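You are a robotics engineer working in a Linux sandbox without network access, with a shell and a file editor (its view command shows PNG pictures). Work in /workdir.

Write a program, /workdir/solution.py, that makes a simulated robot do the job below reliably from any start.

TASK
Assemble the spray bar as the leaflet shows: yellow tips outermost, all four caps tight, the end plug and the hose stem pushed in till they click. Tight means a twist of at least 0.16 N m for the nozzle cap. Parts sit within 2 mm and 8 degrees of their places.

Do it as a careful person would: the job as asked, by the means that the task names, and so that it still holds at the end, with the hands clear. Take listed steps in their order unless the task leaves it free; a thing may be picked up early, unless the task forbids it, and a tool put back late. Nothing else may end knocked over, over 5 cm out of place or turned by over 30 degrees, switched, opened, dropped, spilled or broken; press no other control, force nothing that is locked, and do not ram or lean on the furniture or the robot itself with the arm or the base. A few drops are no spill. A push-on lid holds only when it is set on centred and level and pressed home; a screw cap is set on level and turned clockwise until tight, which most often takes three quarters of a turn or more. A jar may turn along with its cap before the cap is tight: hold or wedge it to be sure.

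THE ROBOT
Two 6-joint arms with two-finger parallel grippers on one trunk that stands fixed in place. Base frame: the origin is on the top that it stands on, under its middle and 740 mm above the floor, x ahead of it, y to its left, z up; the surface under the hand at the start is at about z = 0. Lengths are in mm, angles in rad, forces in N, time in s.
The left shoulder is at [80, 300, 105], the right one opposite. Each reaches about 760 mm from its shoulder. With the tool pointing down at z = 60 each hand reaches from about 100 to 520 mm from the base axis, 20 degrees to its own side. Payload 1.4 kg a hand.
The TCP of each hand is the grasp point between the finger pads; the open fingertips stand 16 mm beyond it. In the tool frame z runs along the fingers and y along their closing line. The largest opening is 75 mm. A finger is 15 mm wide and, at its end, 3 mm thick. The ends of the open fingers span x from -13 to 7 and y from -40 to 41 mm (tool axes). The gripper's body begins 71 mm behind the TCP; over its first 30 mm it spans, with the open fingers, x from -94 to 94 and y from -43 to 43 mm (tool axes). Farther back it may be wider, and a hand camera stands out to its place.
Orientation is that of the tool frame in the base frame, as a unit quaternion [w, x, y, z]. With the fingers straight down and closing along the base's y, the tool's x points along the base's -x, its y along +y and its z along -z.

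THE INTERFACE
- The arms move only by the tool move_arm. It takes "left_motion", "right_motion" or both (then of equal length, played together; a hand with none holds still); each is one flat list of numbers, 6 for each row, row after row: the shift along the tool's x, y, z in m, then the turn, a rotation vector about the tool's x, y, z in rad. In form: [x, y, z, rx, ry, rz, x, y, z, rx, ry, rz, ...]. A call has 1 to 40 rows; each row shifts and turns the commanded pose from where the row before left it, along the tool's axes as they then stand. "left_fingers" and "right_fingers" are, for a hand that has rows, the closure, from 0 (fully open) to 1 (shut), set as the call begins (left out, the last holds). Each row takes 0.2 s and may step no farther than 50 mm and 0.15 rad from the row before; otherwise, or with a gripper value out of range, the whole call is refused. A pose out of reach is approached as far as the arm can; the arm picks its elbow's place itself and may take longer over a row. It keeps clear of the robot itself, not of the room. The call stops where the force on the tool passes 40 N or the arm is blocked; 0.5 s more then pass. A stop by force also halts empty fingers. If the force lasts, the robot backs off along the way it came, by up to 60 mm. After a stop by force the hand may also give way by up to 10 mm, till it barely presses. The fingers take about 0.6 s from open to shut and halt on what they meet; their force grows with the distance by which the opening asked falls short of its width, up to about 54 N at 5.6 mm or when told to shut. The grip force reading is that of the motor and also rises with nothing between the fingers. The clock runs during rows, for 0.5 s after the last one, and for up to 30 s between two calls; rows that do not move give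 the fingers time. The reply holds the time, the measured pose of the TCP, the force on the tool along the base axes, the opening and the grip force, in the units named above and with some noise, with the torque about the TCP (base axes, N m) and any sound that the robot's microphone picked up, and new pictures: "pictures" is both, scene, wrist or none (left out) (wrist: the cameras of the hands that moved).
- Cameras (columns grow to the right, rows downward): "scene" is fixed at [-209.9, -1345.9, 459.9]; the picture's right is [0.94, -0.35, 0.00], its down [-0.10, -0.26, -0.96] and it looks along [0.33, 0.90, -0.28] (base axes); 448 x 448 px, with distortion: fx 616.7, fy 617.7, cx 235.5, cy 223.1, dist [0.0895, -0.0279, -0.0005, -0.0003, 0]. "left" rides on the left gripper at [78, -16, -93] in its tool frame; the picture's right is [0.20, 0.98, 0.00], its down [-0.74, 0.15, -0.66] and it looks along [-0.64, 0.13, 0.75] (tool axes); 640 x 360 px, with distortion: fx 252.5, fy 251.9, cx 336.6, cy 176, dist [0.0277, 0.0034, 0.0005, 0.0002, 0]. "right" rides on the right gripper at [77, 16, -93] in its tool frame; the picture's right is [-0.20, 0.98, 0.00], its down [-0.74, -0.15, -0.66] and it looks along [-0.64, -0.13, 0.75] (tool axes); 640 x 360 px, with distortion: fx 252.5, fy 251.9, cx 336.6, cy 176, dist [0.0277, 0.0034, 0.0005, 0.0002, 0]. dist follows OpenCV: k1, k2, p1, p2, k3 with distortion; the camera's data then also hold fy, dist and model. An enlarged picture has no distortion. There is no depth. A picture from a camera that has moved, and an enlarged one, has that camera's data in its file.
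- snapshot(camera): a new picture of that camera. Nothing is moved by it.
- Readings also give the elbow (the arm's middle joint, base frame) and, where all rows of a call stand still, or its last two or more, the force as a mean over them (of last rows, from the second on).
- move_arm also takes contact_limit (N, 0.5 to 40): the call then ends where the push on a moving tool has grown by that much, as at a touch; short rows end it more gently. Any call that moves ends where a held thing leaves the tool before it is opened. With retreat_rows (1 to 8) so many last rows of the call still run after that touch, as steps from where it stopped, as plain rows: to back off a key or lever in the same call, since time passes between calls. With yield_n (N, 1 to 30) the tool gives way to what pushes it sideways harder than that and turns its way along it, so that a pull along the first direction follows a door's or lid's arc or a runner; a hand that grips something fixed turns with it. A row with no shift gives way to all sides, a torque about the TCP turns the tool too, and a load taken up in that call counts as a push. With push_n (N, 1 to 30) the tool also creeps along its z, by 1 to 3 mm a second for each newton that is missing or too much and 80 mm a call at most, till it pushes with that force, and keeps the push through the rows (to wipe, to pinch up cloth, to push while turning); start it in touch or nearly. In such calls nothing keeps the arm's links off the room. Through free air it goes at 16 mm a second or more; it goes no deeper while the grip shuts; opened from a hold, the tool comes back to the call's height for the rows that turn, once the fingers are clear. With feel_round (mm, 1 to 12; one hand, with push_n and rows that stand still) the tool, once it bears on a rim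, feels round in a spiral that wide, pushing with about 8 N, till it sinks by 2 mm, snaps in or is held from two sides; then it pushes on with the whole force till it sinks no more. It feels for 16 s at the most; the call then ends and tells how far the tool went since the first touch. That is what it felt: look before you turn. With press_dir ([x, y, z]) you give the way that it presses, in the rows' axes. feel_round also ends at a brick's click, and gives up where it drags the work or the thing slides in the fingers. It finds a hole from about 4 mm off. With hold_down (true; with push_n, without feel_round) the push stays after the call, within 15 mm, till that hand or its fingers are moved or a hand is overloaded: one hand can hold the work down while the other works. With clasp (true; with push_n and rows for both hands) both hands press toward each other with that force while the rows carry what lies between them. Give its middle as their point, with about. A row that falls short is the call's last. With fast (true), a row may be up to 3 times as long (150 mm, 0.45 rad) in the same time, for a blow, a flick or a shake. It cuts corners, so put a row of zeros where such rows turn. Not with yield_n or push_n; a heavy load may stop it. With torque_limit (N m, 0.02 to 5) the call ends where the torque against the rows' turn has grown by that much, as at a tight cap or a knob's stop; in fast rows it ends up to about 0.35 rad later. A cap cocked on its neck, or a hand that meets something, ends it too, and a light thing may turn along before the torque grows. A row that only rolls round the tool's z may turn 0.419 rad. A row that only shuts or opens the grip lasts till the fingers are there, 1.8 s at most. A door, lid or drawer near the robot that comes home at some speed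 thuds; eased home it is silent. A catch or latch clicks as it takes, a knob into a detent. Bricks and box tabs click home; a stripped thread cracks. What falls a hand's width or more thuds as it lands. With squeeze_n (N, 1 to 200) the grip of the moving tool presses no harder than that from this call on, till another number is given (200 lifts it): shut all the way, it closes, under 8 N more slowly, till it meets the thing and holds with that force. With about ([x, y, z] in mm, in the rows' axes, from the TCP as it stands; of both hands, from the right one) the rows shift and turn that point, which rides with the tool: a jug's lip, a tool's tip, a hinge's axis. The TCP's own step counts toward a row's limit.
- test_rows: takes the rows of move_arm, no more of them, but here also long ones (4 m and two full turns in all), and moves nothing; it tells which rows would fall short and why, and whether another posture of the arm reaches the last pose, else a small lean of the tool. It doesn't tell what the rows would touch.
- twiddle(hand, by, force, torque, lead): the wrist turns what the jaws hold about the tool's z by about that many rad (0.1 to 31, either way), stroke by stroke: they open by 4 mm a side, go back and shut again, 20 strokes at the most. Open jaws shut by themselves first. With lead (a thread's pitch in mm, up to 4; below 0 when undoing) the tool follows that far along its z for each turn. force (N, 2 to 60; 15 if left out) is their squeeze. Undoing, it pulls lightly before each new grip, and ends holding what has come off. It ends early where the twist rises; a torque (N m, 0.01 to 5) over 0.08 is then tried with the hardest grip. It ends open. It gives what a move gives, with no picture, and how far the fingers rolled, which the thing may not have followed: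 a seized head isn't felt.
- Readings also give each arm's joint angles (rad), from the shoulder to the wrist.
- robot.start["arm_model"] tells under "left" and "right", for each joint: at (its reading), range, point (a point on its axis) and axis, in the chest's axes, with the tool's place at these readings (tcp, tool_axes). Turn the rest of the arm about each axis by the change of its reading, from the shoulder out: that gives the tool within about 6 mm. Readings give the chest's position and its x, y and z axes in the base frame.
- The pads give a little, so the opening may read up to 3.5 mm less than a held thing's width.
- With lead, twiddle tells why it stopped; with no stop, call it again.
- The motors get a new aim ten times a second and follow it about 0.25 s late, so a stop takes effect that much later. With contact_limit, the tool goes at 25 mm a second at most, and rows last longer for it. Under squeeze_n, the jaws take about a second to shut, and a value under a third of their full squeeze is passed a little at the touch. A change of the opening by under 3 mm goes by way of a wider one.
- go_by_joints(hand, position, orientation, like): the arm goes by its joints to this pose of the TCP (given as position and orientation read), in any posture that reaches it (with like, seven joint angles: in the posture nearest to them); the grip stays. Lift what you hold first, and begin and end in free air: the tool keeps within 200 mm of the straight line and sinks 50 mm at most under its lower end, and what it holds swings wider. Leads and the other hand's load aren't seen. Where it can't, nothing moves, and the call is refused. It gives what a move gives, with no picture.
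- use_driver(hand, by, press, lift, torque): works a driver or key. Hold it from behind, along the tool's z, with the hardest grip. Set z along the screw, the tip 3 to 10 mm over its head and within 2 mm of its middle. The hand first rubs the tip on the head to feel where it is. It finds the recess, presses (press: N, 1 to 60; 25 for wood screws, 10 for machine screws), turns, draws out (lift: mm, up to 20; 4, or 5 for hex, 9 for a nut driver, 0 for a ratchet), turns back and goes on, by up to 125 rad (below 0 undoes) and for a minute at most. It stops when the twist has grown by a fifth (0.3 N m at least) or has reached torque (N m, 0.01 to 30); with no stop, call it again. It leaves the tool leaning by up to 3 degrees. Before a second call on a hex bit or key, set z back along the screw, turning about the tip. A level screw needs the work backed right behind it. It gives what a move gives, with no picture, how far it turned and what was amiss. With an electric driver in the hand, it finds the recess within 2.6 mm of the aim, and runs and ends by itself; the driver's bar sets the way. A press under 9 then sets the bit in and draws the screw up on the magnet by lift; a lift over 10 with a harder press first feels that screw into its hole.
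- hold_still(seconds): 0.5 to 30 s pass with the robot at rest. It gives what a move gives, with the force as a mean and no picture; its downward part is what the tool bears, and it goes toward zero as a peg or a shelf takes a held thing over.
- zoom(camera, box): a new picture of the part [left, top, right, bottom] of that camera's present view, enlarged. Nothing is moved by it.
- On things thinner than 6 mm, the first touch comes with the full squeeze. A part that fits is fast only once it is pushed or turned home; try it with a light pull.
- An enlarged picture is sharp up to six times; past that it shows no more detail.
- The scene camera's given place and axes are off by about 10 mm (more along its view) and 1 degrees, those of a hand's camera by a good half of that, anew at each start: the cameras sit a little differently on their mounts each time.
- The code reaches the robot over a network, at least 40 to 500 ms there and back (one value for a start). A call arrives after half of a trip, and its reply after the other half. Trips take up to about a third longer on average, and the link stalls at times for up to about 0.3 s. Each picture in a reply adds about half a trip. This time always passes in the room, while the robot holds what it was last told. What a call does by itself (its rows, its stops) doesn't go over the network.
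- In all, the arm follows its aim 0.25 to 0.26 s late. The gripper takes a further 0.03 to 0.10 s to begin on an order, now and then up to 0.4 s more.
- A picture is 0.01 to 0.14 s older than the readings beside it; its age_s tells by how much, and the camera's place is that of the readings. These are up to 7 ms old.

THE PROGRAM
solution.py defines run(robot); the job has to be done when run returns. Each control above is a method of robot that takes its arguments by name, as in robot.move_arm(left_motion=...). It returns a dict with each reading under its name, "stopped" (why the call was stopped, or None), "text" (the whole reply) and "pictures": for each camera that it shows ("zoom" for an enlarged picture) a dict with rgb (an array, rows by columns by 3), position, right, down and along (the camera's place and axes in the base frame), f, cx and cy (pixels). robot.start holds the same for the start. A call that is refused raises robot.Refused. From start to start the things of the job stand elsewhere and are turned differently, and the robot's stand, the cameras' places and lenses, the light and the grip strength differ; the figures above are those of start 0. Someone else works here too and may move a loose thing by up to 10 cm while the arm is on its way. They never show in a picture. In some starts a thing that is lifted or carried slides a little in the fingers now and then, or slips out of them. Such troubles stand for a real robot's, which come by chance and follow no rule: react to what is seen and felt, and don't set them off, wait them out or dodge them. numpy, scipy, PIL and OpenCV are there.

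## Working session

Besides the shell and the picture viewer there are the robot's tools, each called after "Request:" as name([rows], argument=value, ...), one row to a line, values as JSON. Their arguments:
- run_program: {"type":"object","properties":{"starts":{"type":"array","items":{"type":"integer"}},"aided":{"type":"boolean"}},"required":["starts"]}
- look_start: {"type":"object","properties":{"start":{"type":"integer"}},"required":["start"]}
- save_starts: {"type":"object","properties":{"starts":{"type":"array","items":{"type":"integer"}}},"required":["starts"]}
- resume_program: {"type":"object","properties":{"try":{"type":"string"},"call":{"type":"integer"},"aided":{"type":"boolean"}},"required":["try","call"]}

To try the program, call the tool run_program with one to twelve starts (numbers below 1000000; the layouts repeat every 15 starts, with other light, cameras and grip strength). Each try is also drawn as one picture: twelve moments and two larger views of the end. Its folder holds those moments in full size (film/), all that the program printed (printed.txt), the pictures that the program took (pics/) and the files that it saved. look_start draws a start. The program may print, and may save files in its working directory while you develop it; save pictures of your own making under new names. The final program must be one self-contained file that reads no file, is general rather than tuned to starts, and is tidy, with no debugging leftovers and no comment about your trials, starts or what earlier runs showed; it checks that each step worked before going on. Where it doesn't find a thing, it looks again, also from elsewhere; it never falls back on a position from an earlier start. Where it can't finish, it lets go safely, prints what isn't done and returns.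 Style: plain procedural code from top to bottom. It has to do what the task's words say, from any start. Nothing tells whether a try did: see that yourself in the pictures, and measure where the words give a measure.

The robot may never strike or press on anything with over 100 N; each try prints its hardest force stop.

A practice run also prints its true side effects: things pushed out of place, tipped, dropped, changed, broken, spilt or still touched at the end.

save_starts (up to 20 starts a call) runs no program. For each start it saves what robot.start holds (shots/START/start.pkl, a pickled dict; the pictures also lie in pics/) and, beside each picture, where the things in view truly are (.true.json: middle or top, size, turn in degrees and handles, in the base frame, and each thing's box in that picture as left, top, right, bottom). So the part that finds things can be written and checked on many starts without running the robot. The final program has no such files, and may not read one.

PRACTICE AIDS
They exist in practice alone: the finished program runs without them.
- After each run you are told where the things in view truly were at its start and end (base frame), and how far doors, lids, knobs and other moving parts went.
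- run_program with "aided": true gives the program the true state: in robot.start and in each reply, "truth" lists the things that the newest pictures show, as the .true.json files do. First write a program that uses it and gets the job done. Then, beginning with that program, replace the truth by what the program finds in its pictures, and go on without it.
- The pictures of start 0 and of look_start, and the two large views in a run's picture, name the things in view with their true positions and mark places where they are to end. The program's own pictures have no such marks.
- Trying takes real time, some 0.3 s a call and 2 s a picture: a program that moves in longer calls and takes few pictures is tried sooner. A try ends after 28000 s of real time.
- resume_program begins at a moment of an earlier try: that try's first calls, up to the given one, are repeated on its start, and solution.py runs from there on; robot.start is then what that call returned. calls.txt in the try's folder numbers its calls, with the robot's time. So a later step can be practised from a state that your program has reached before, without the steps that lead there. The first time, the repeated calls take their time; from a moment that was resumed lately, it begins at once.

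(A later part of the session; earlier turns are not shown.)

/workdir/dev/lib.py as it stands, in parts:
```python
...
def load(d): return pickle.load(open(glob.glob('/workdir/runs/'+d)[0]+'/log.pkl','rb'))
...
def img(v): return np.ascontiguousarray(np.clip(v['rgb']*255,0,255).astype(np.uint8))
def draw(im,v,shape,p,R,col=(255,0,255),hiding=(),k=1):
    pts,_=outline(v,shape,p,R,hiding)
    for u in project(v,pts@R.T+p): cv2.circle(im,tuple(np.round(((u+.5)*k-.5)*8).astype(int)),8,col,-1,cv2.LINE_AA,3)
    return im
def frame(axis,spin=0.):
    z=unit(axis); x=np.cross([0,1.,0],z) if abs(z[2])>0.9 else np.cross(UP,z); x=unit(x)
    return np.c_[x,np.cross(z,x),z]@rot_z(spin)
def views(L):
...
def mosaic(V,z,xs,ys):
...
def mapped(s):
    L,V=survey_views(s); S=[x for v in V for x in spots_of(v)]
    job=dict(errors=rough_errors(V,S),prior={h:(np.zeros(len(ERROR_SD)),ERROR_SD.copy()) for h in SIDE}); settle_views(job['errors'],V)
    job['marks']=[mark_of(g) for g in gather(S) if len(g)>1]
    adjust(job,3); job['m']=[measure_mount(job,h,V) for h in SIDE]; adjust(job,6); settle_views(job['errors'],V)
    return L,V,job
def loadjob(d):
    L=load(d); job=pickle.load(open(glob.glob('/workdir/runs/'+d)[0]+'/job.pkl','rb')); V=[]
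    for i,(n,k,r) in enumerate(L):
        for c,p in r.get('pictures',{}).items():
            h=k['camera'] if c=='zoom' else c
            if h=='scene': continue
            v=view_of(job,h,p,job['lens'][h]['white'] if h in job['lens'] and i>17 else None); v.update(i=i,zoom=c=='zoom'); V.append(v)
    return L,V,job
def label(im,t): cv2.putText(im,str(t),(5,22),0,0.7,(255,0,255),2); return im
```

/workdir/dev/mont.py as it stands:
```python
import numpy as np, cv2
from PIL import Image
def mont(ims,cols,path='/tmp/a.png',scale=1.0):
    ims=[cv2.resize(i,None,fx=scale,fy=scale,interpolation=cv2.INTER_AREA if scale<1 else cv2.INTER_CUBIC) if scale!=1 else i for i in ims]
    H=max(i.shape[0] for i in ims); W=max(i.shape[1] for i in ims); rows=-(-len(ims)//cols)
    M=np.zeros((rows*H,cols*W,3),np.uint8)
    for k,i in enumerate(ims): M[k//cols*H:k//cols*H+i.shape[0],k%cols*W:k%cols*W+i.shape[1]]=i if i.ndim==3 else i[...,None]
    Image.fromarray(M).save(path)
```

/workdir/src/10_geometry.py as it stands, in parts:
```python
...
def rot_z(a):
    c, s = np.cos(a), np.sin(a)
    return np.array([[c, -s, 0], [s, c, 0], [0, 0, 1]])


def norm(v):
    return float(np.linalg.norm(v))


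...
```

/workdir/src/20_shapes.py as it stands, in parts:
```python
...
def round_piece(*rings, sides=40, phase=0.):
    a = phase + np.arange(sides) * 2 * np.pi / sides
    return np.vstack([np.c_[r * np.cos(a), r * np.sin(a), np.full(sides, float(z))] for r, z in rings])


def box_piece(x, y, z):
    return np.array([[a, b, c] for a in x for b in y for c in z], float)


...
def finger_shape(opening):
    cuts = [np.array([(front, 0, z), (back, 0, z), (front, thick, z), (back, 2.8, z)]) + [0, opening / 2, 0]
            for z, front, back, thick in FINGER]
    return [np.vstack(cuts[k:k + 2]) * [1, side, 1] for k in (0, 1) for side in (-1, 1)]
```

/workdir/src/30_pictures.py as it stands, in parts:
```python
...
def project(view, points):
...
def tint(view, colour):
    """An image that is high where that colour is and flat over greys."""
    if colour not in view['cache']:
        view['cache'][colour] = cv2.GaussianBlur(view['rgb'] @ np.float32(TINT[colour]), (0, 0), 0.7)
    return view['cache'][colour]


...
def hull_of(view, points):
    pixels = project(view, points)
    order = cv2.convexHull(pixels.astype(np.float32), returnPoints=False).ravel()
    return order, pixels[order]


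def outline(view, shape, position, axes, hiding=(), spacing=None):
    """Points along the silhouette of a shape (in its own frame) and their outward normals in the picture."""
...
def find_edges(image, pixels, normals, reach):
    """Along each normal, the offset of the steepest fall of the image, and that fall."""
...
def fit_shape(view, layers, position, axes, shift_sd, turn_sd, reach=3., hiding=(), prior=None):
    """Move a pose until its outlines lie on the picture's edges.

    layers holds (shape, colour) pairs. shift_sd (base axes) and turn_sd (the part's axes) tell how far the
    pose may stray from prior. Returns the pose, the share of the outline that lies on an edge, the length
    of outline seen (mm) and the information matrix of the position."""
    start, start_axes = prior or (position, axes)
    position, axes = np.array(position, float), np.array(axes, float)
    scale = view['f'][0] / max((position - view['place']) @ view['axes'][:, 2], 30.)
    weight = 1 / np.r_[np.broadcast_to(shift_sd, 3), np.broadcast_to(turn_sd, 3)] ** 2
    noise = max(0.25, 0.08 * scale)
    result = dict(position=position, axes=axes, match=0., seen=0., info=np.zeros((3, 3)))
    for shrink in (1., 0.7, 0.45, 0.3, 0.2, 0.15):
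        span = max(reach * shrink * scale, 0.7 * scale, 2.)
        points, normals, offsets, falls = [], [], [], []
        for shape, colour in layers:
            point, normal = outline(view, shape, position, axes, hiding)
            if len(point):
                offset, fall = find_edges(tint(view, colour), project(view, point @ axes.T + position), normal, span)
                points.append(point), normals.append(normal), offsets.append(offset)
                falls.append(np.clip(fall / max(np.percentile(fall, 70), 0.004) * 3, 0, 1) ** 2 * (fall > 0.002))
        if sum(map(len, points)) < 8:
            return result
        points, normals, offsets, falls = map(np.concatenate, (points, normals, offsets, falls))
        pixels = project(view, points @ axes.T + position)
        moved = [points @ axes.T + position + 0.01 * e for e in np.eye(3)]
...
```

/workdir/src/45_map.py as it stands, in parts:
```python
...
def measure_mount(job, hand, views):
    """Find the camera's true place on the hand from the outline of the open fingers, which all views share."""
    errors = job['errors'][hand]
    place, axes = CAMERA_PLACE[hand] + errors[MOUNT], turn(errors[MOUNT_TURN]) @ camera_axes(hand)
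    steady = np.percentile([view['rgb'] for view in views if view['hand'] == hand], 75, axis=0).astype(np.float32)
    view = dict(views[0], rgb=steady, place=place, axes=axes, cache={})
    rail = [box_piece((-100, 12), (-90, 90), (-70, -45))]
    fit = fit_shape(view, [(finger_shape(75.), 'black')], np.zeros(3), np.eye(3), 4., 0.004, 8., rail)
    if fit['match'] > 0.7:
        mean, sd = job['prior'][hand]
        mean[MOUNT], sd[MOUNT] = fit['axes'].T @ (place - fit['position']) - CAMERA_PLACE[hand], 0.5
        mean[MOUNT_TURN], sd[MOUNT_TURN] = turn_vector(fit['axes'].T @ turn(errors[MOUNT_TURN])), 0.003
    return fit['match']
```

View /tmp/m.png

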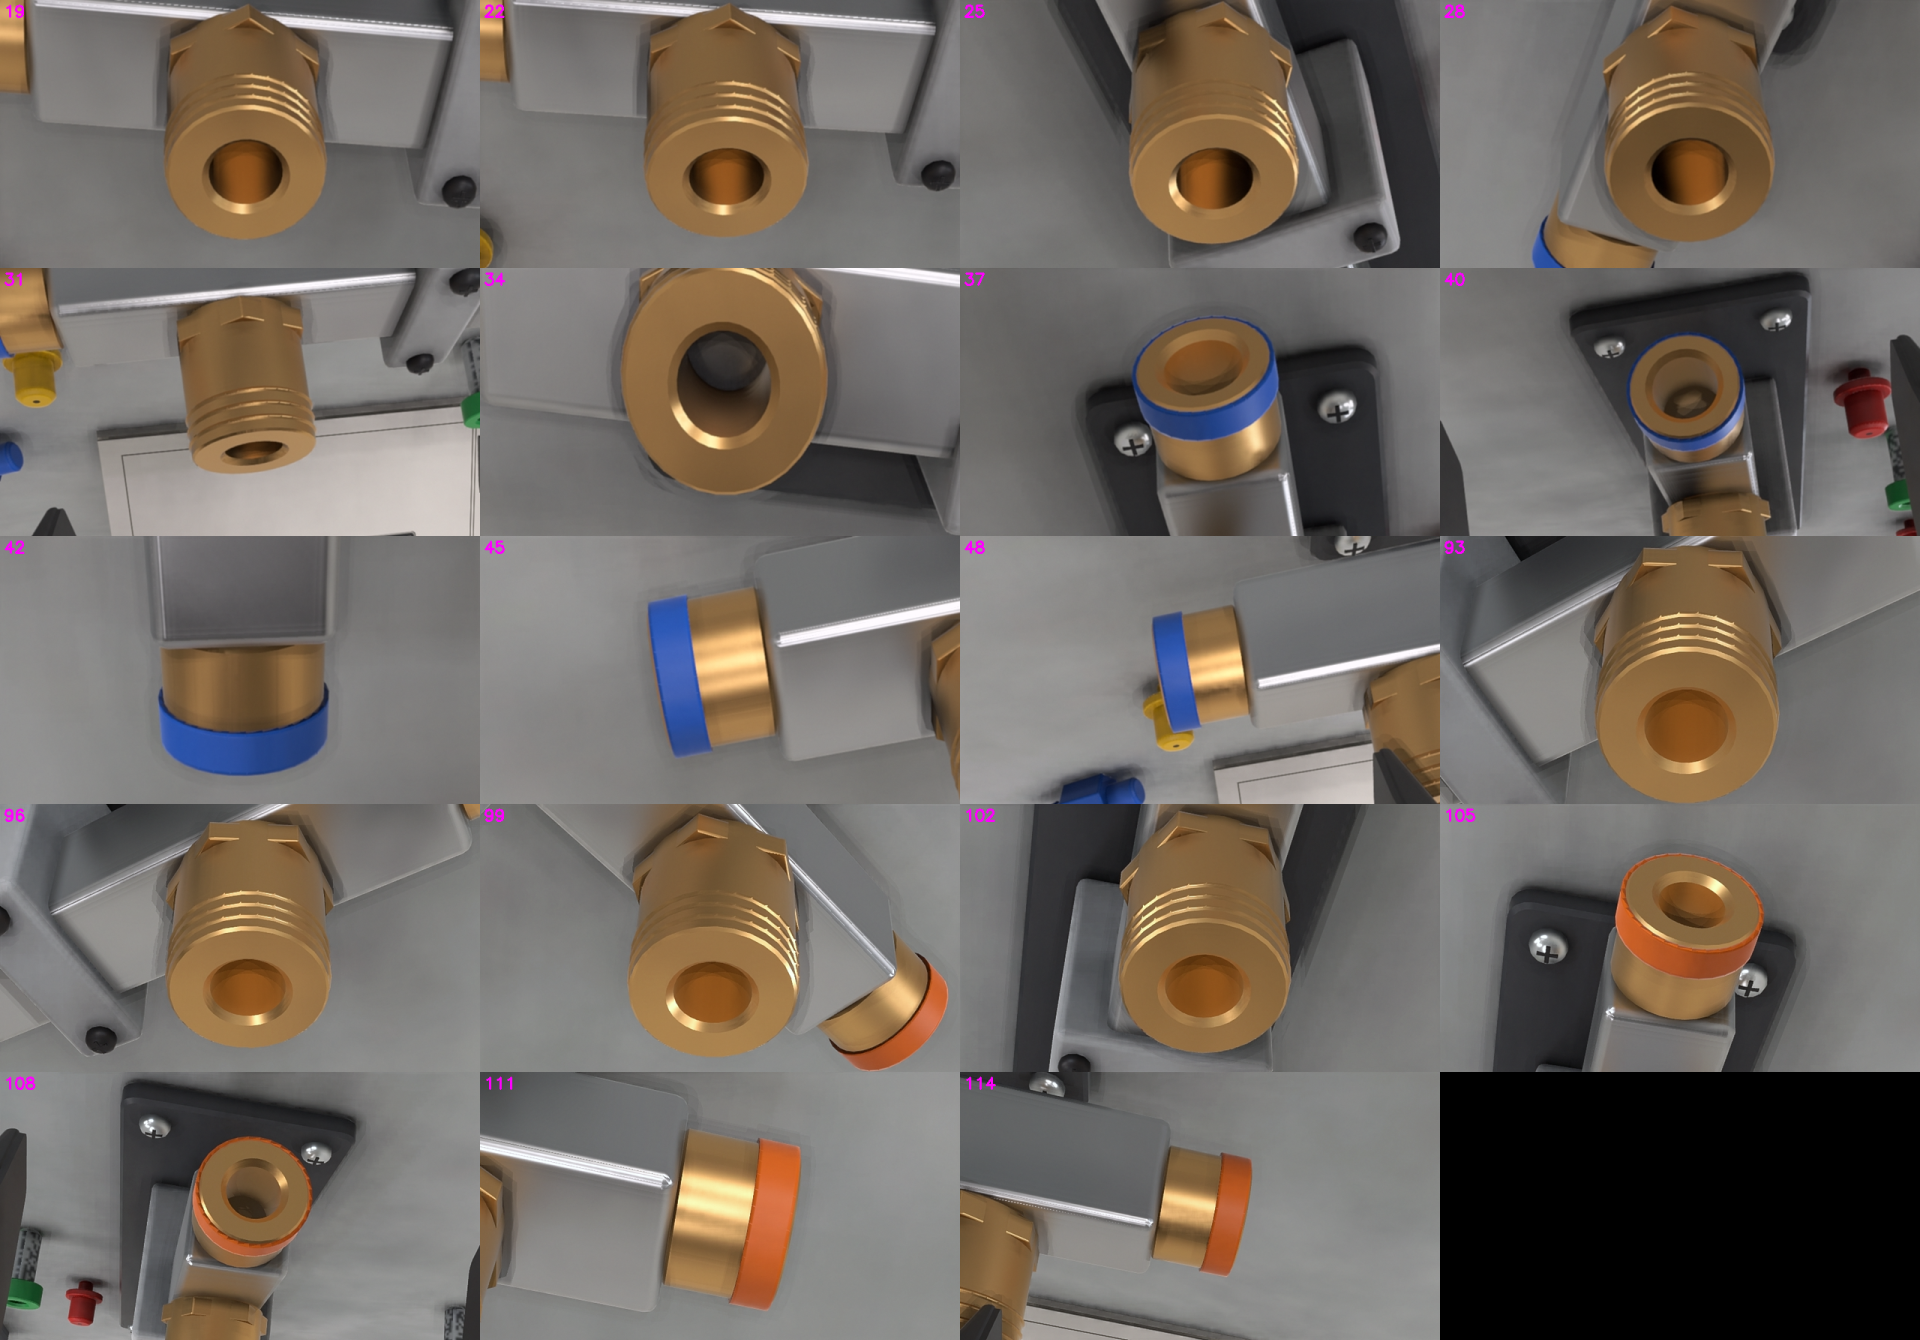

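```bash
cd /workdir && python - <<'E'
s=open('/workdir/src/30_pictures.py').read()
s=s.replace("""        for shape, colour in layers:
            point, normal = outline(view, shape, position, axes, hiding)
""","""        for shape, colour, low, high in layers:
            point, normal = outline(view, shape, position, axes, hiding)
            within = (point[:, 2] >= low) & (point[:, 2] <= high)
            point, normal = point[within], normal[within]
""").replace("layers holds (shape, colour) pairs.","layers holds (shape, colour, lowest z, highest z of the outline to use).")
open('/workdir/src/30_pictures.py','w').write(s)
s=open('/workdir/src/45_map.py').read()
s=s.replace("[(finger_shape(75.), 'black')]","[(finger_shape(75.), 'black', -45, 16)]")
open('/workdir/src/45_map.py','w').write(s)
E
cat >> dev/lib.py <<'E'
def joint_fit(W,make,p0,pos,axes,free_sd,view_sd=0.3,iters=5,reach=3):
    """make(params)->layers; shared position + per-view shift"""
    from scipy.optimize import least_squares
    p=np.array(p0,float); n=len(p); pos=np.array(pos,float); off=np.zeros((len(W),3))
    def sd(h,P):
        e=np.roll(h,-1,0)-h; l=np.linalg.norm(e,axis=1,keepdims=True); k=l[:,0]>1e-6; nn=np.c_[e[:,1],-e[:,0]][k]/l[k]; return (P@nn.T-(h[k]*nn).sum(1)).max(1)
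    for it in range(iters):
        Ed=[]
        for v,o in zip(W,off):
            sc=v['f'][0]/((pos-v['place'])@v['axes'][:,2]); e=[]
            for sh,col,lo,hi in make(p):
                pt,nr=outline(v,sh,pos+o,axes); k=(pt[:,2]>=lo)&(pt[:,2]<=hi); pt,nr=pt[k],nr[k]
                if len(pt)==0: e.append(np.zeros((0,2))); continue
                u=project(v,pt@axes.T+pos+o); of,fl=find_edges(tint(v,col),u,nr,max(reach*0.55**it,0.6)*sc); k=fl>0.25*np.percentile(fl,70)
                e.append((u+nr*of[:,None])[k])
            Ed.append((sc,e))
        def res(x):
            out=[(x[:n]-p0)/free_sd,x[n+3:]/view_sd]; Ly=make(x[:n])
            for j,(v,(sc,e)) in enumerate(zip(W,Ed)):
                P=x[n:n+3]+x[n+3+3*j:n+6+3*j]
                for (sh,*_),ee in zip(Ly,e):
                    if len(ee): out.append(np.min([sd(hull_of(v,pc@axes.T+P)[1],ee) for pc in sh],0)/sc/0.1)
            return np.concatenate(out)
        o=least_squares(res,np.r_[p,pos,off.ravel()],loss='soft_l1',f_scale=1.0+2*(it<2),max_nfev=8,diff_step=None); p=o.x[:n]; pos=o.x[n:n+3]; off=o.x[n+3:].reshape(-1,3)
    ims=[]
    for v,o_ in zip(W,off):
        im=img(v)
        for sh,*_ in make(p): draw(im,v,sh,pos+o_,axes)
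        ims.append(im)
    return p,pos,off,ims,np.median(abs(o.fun))*0.1
E
cat > /tmp/a.py <<'E'
exec(open('/workdir/dev/lib.py').read())
L,V,job=loadjob('009_start7'); Z={v['i']:v for v in V if v['zoom']}
B=np.array(sorted([m['position'] for m in job['marks'] if m['colour']=='brass' and len(m['sightings'])>3],key=lambda p:p[1]))
def sock(p):
    r,c,r2,h,rh=p
    return [([round_piece((r-c,0),(r,-c),(r,-8)),round_piece((r2,-8),(r2,-h)),round_piece((rh,-h),(rh,-h-3),sides=6,phase=np.pi/6*0)],'brass',-17,1)]
ims=[]
for I,b in (((19,22,25,28,31,34),B[0]),((93,96,99,102),B[3])):
    p,pos,off,im,r=joint_fit([Z[i] for i in I],sock,[11.8,0.5,11.5,20,13.],b+[0,0,8],np.eye(3),np.array([1,.5,1,.01,.01]),iters=6,reach=5); print(p,pos,r,'\n',off); ims+=im
for I,b,col,s in (((37,40,42,45,48),B[0],'blue',-1),((105,108,111,114),B[3],'orange',1)):
    def port(p):
        r,w,r2,l=p
        return [([round_piece((r,0),(r,-w))],col,-99,1)] if col=='blue' else [([round_piece((r,0),(r,-w)),round_piece((r2,-w),(r2,-l))],col,-99,1)]
    p,pos,off,im,r=joint_fit([Z[i] for i in I],port,[12,5,11.5,15],[b[0],b[1]+s*45,38],frame([0,s,0]),np.array([1,1,1,2]),iters=7,reach=8); print(p,pos,r,'\n',off); ims+=im
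mont(ims,5,'/tmp/m.png',0.6)
E
time python /tmp/a.py
```

```text
[11.57  0.55 11.38 20.   13.  ] [ 331.29 -176.4    76.5 ] 0.03853525166747978 
 [[-0.03 -0.01 -0.06]
 [ 0.06 -0.21 -0.05]
 [-1.69  0.25  0.02]
 [ 1.02 -0.42  0.11]
 [-0.17  0.77 -1.26]
 [ 0.13 -0.05  0.88]]
[11.36  0.67 11.1  20.   13.  ] [332.59  57.09  78.98] 0.049612102263172725 
 [[ 0.09 -0.15  0.43]
 [ 0.08  0.4  -0.17]
 [ 0.06 -0.07 -0.01]
 [-0.33 -0.04 -0.09]]
[11.2   4.91 11.5  15.  ] [ 331.28 -225.51   39.56] 0.03600099198422424 
 [[-2.11 -0.03  1.96]
 [-2.19 -0.85  0.53]
 [ 0.25 -0.08 -0.08]
 [ 0.91  0.11 -0.38]
 [ 0.13  1.19 -0.41]]
[10.99  5.34 10.25 15.06] [333.19 105.11  41.27] 0.028036298804869533 
 [[-0.95 -0.76  0.19]
 [-0.    0.42 -0.08]
 [ 0.26  0.87  0.17]
 [ 0.1  -0.44 -0.37]]
real	0m10.444s
user	0m11.422s
sys	0m0.372s
```

View /tmp/m.png

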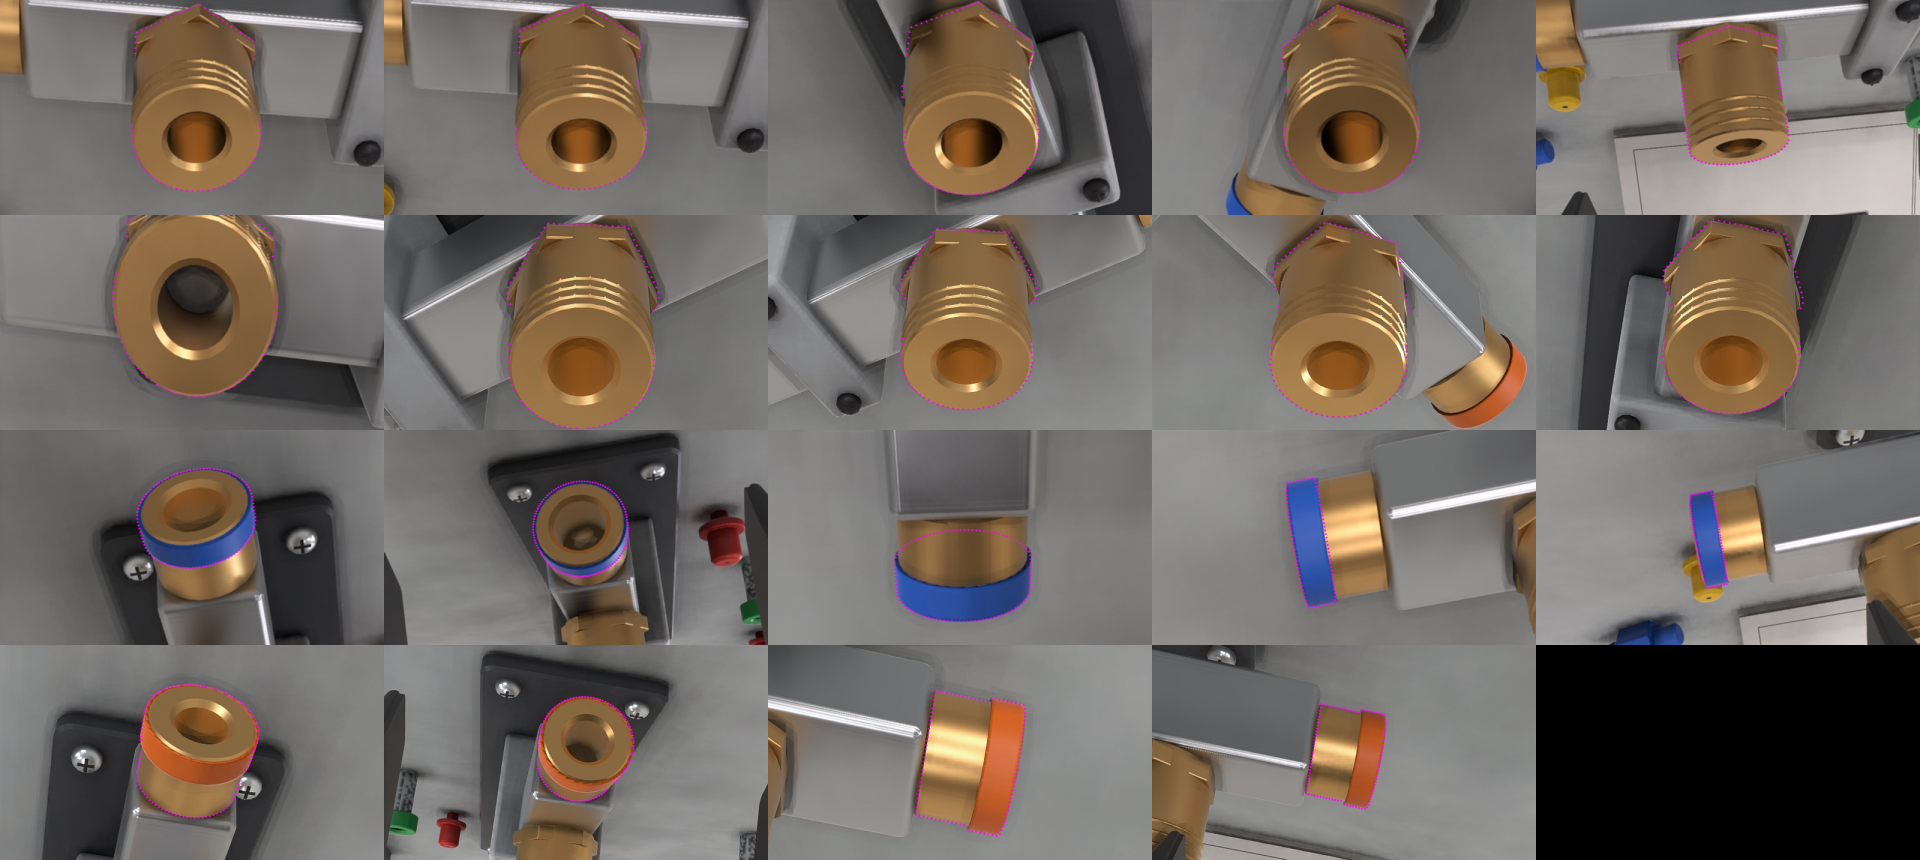

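```bash
cd /workdir && cat > /tmp/a.py <<'E'
exec(open('/workdir/dev/lib.py').read())
L=load('006_start0'); V=[v for v in views(L) if v['zoom']]
ims=[label(img(v),v['i']) for v in V]
for s in (1,5,8,3,4):
    L=load(f'00[78]_start{s}'); ims+=[label(img(v),(s,v['i'])) for v in views(L) if v['zoom'] and v['i']>20][:3]
mont(ims[:25],5,'/tmp/m.png',0.6)
E
time python /tmp/a.py
```

```text
real	0m3.958s
user	0m3.571s
sys	0m0.455s
```

View /tmp/m.png

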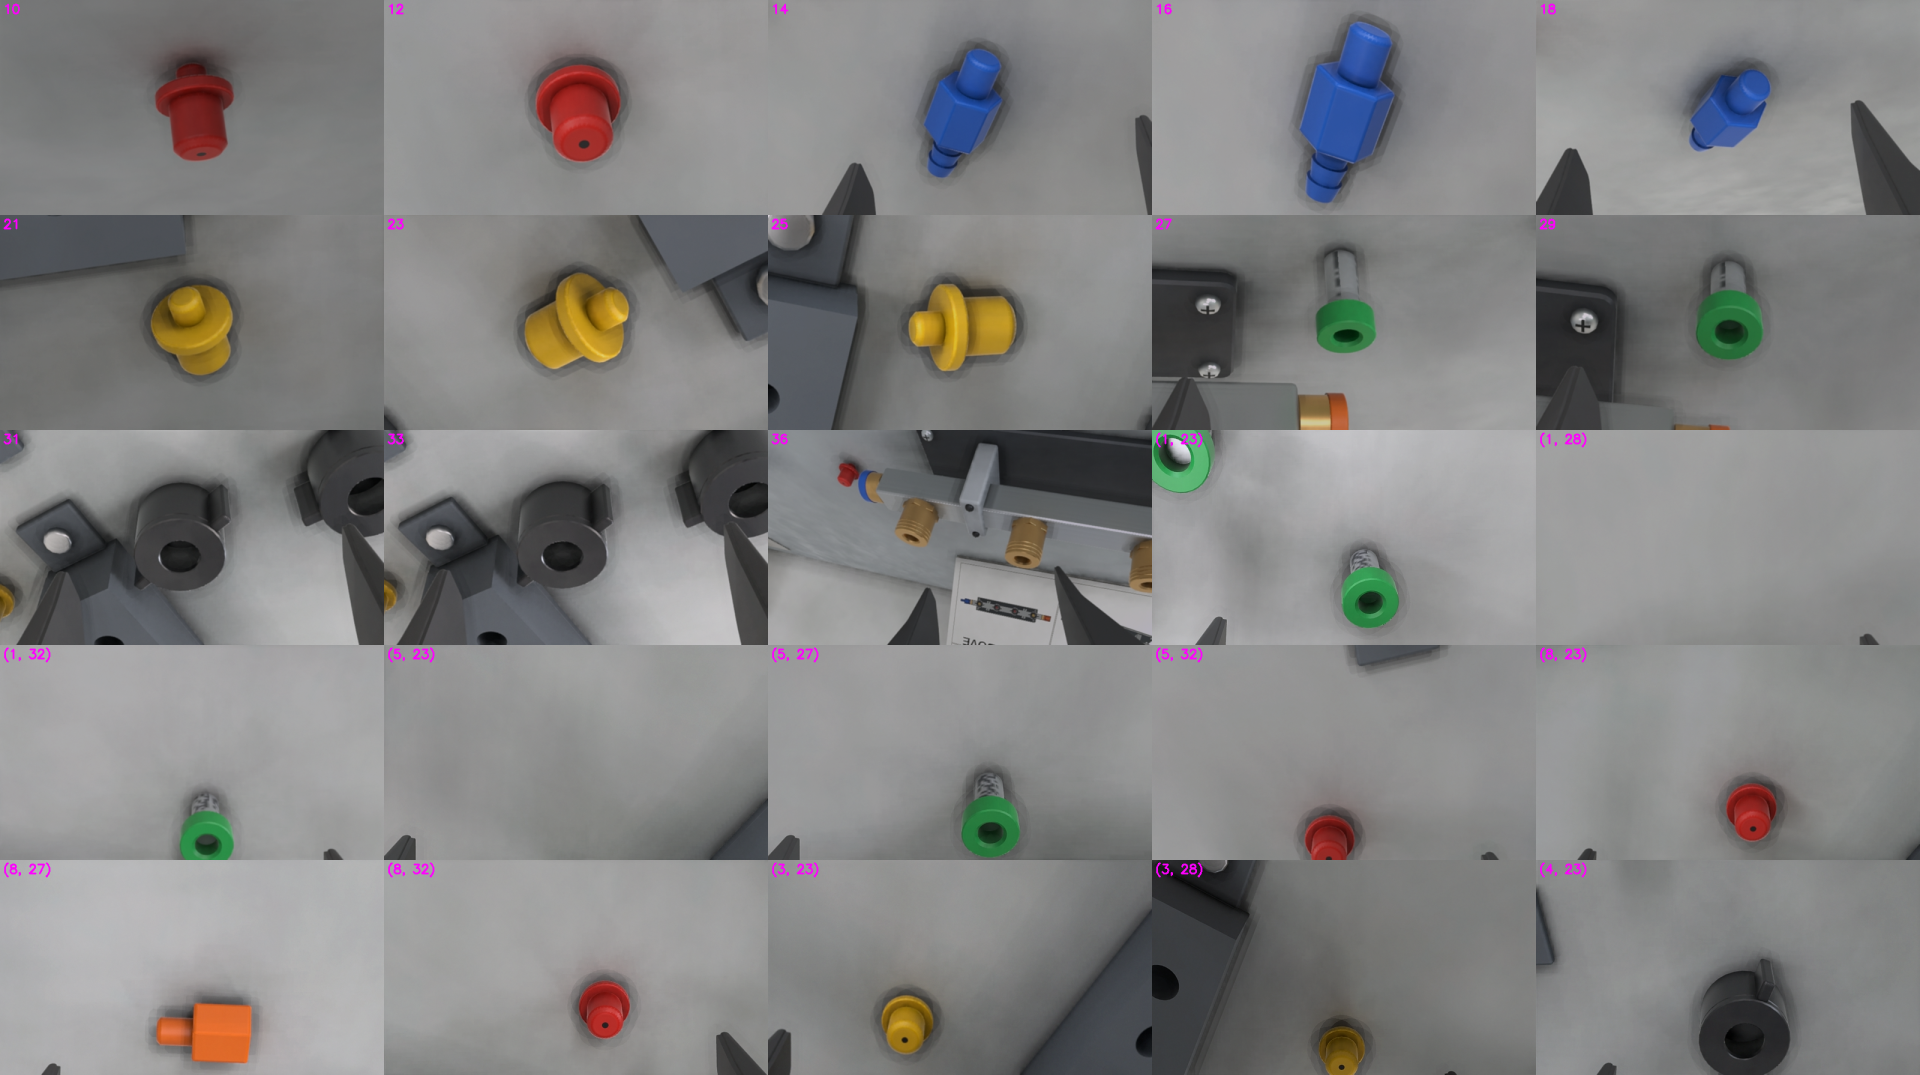

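```bash
cd /workdir && cat >> dev/lib.py <<'E'
def drawbox(im,v,c,R,lo,hi,col=(255,0,255),k=1):
    P=box_piece(*zip(lo,hi))@R.T+c
    for i in range(8):
        for j in (1,2,4):
            if not i&j:
                X=np.linspace(P[i],P[i|j],12)
                if ((X-v['place'])@v['axes'][:,2]).min()>20: cv2.polylines(im,[np.round(((project(v,X)+.5)*k-.5)*8).astype(np.int32)],False,col,1,cv2.LINE_AA,3)
E
cat > /tmp/a.py <<'E'
exec(open('/workdir/dev/lib.py').read())
L,V,job=loadjob('009_start7')
B=np.array(sorted([m['position'] for m in job['marks'] if m['colour']=='brass' and len(m['sightings'])>3],key=lambda p:p[1]))
c=B.mean(0)*[1,1,0]; R=rot_z(-np.arctan2(*(B[3]-B[0])[:2]))
bx=[((-12.5,-150,27.5),(12.5,150,52.5)),((-31,-124,0),(31,124,6))]
for s in (-1,1):
    bx+=[((-22,s*78-6,6),(22,s*78+6,58)),((-138,s*120-100,0),(-102,s*120+100,25)),((-132,s*120-118,0),(-108,s*120+118,4))]
ims=[]
W=[v for v in V if not v['zoom']]
for v in [W[k] for k in (9,16,17,19,33,43)]:
    im=cv2.resize(img(v),None,fx=1.5,fy=1.5,interpolation=cv2.INTER_CUBIC)
    for lo,hi in bx: drawbox(im,v,c,R,lo,hi,k=1.5)
    for s in (-1,1): drawbox(im,v,np.array([60,300*s,0]),np.eye(3),(-36,-100,0),(36,100,3),(0,255,255),1.5); drawbox(im,v,np.array([60,300*s,0]),np.eye(3),(-36,-36,0),(36,36,60),(0,255,255),1.5)
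    drawbox(im,v,np.zeros(3),np.eye(3),(-45,-45,0),(45,45,60),(0,255,255),1.5)
    ims.append(im)
mont(ims,2,'/tmp/m.png',1)
E
time python /tmp/a.py
```

```text
real	0m3.288s
user	0m3.170s
sys	0m0.304s
```

View /tmp/m.png

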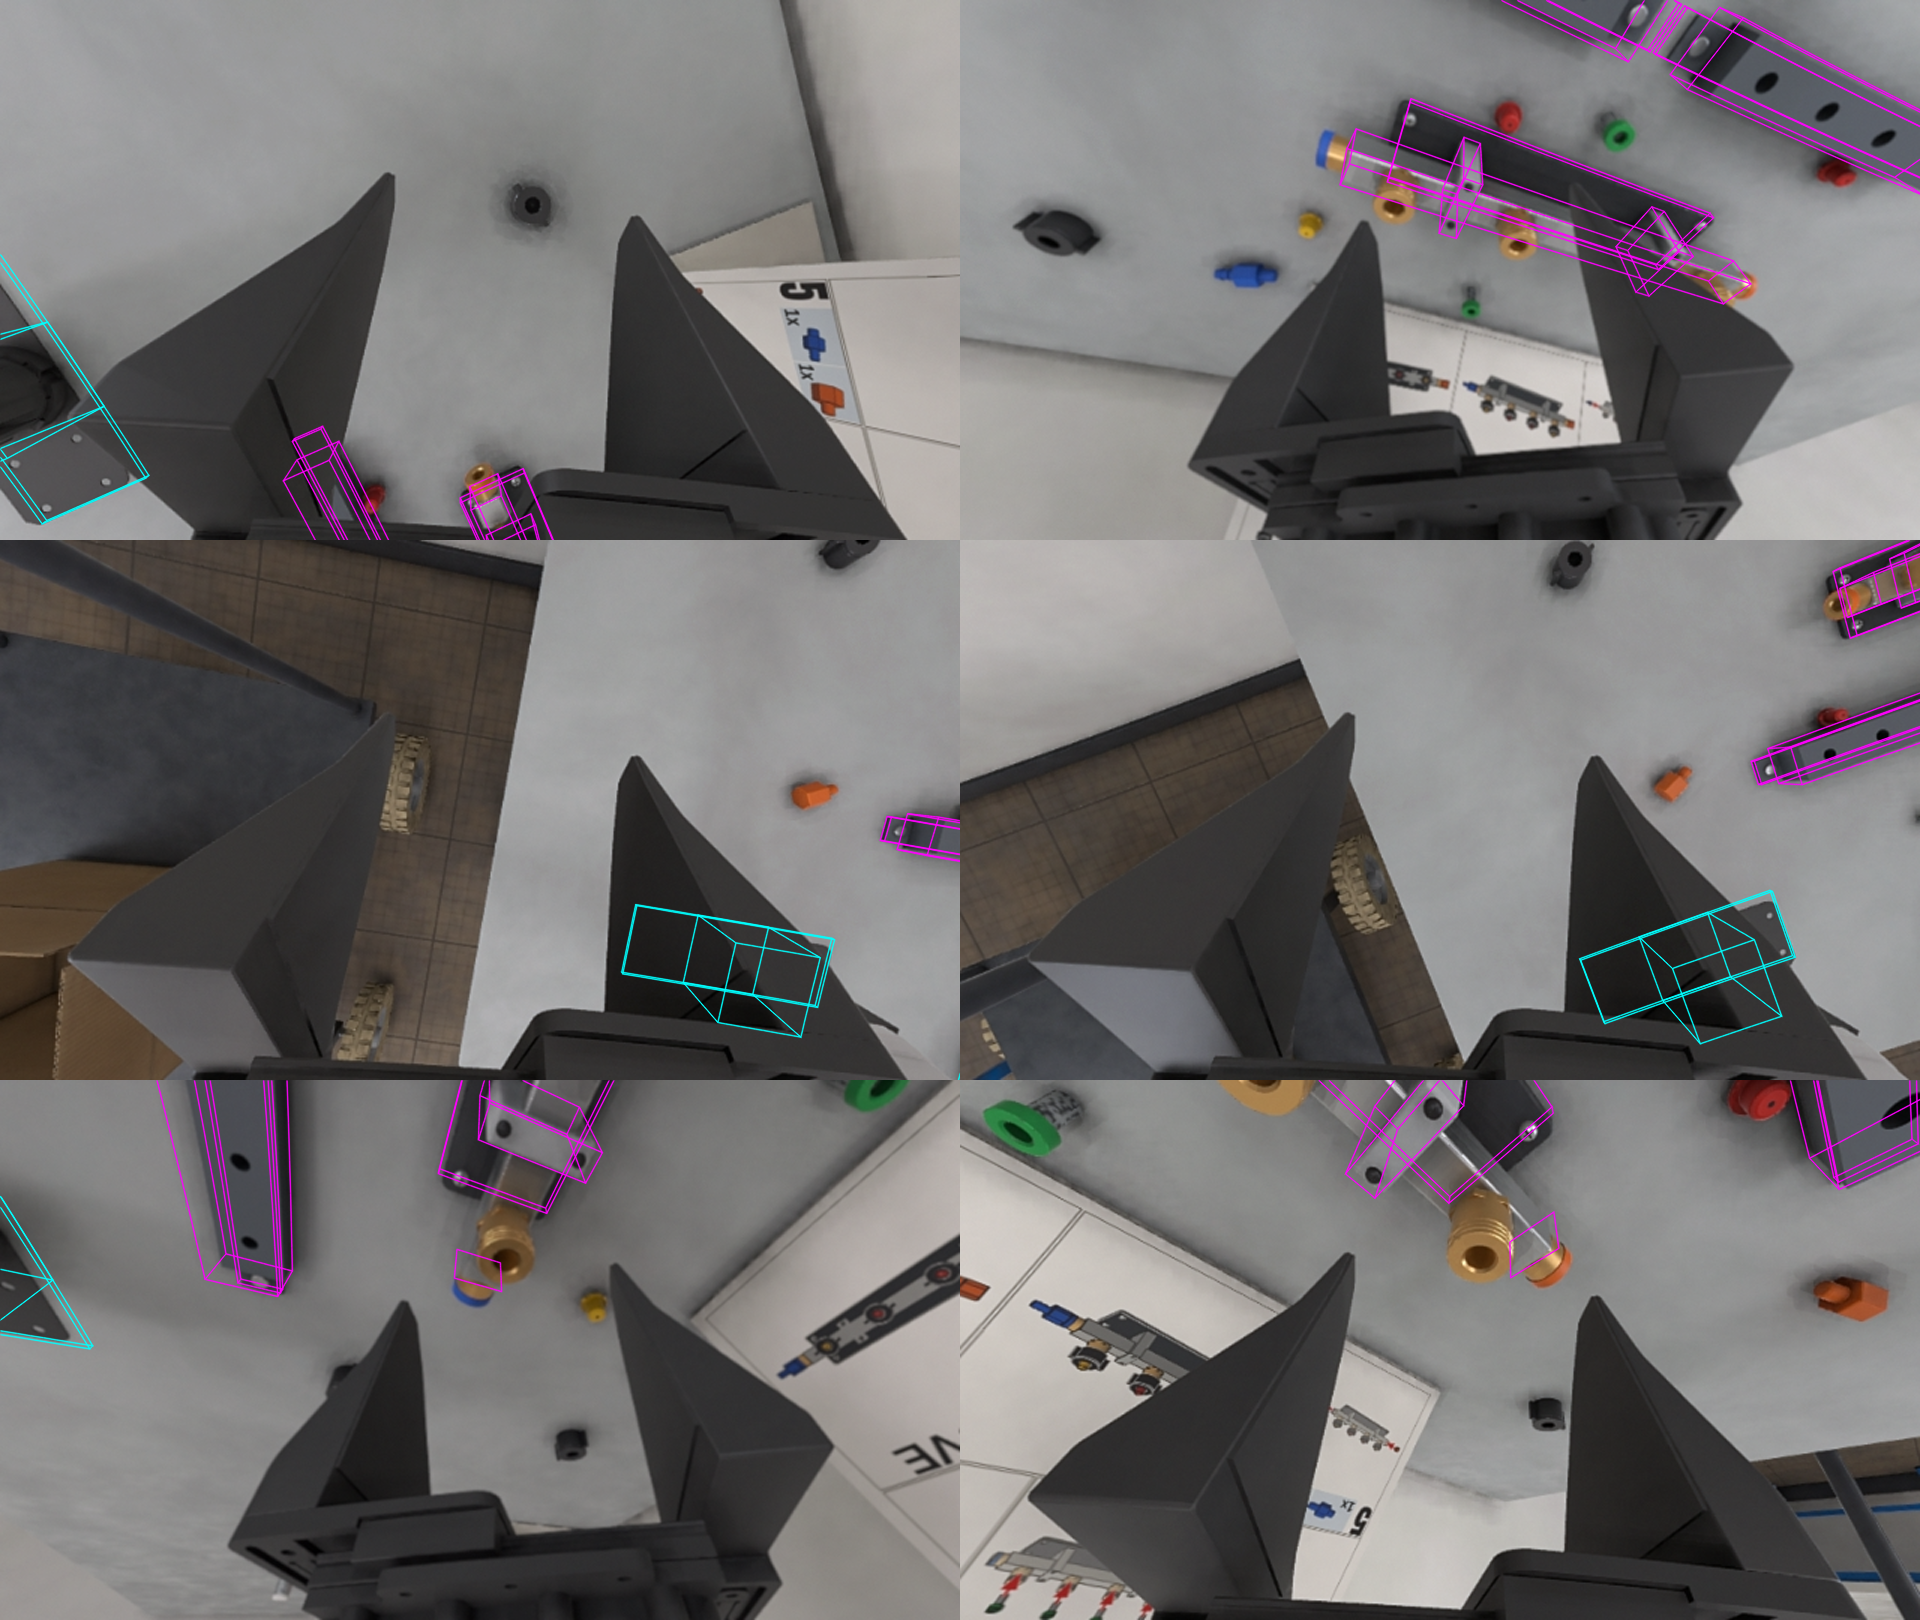

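```bash
cd /workdir && cat > /tmp/a.py <<'E'
exec(open('/workdir/dev/lib.py').read())
ims=[]
for s in (4,10):
    L,V,job=mapped(s)
    B=np.array(sorted([m['position'] for m in job['marks'] if m['colour']=='brass' and len(m['sightings'])>3],key=lambda p:p[1])); c=B.mean(0)
    xs=c[0]+np.arange(-85,-160,-0.4); ys=c[1]+np.arange(255,-255,-0.4)
    best=[]
    for z in (3,18,20,22,24,26,28,30,32,34):
        m=mosaic(V,z,xs,ys); g=m.mean(2); d=cv2.GaussianBlur(g,(0,0),12)-cv2.GaussianBlur(g,(0,0),2); d=d[70:110]
        best.append((z,np.sort(d[:,130:540].ravel())[-500:].mean(),np.sort(d[:,740:1150].ravel())[-500:].mean()))
    print(np.array(best).T*[[1],[100],[100]]); b=np.array(best)
    for z in (3,b[b[:,1].argmax(),0],b[b[:,2].argmax(),0]):
        im=np.clip(mosaic(V,z,xs,ys)**0.7*255,0,255).astype(np.uint8)
        for x in (-100,-120,-140): im[int((-85-x)/0.4),::6]=(255,0,255)
        for y in range(-240,241,20): im[::6,int((255-y)/0.4)]=(255,0,255)
        ims.append(label(im,z))
mont(ims,1,'/tmp/m.png',1)
E
time python /tmp/a.py
```

```text
[[ 3.   18.   20.   22.   24.   26.   28.   30.   32.   34.  ]
 [ 2.44  2.54  7.27 15.28 18.22 18.74 18.72 18.37 17.72 16.99]
 [ 1.24 18.34 14.99  8.31  3.15  1.96  1.99  2.08  2.13  2.12]]
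[[ 3.   18.   20.   22.   24.   26.   28.   30.   32.   34.  ]
 [ 1.34  3.13  8.92 15.03 17.34 17.29 17.14 16.99 16.78 15.68]
 [ 1.09 16.78 11.35  4.81  2.61  1.69  1.47  1.45  1.47  1.57]]
real	1m35.736s
user	1m27.046s
sys	0m12.061s
```

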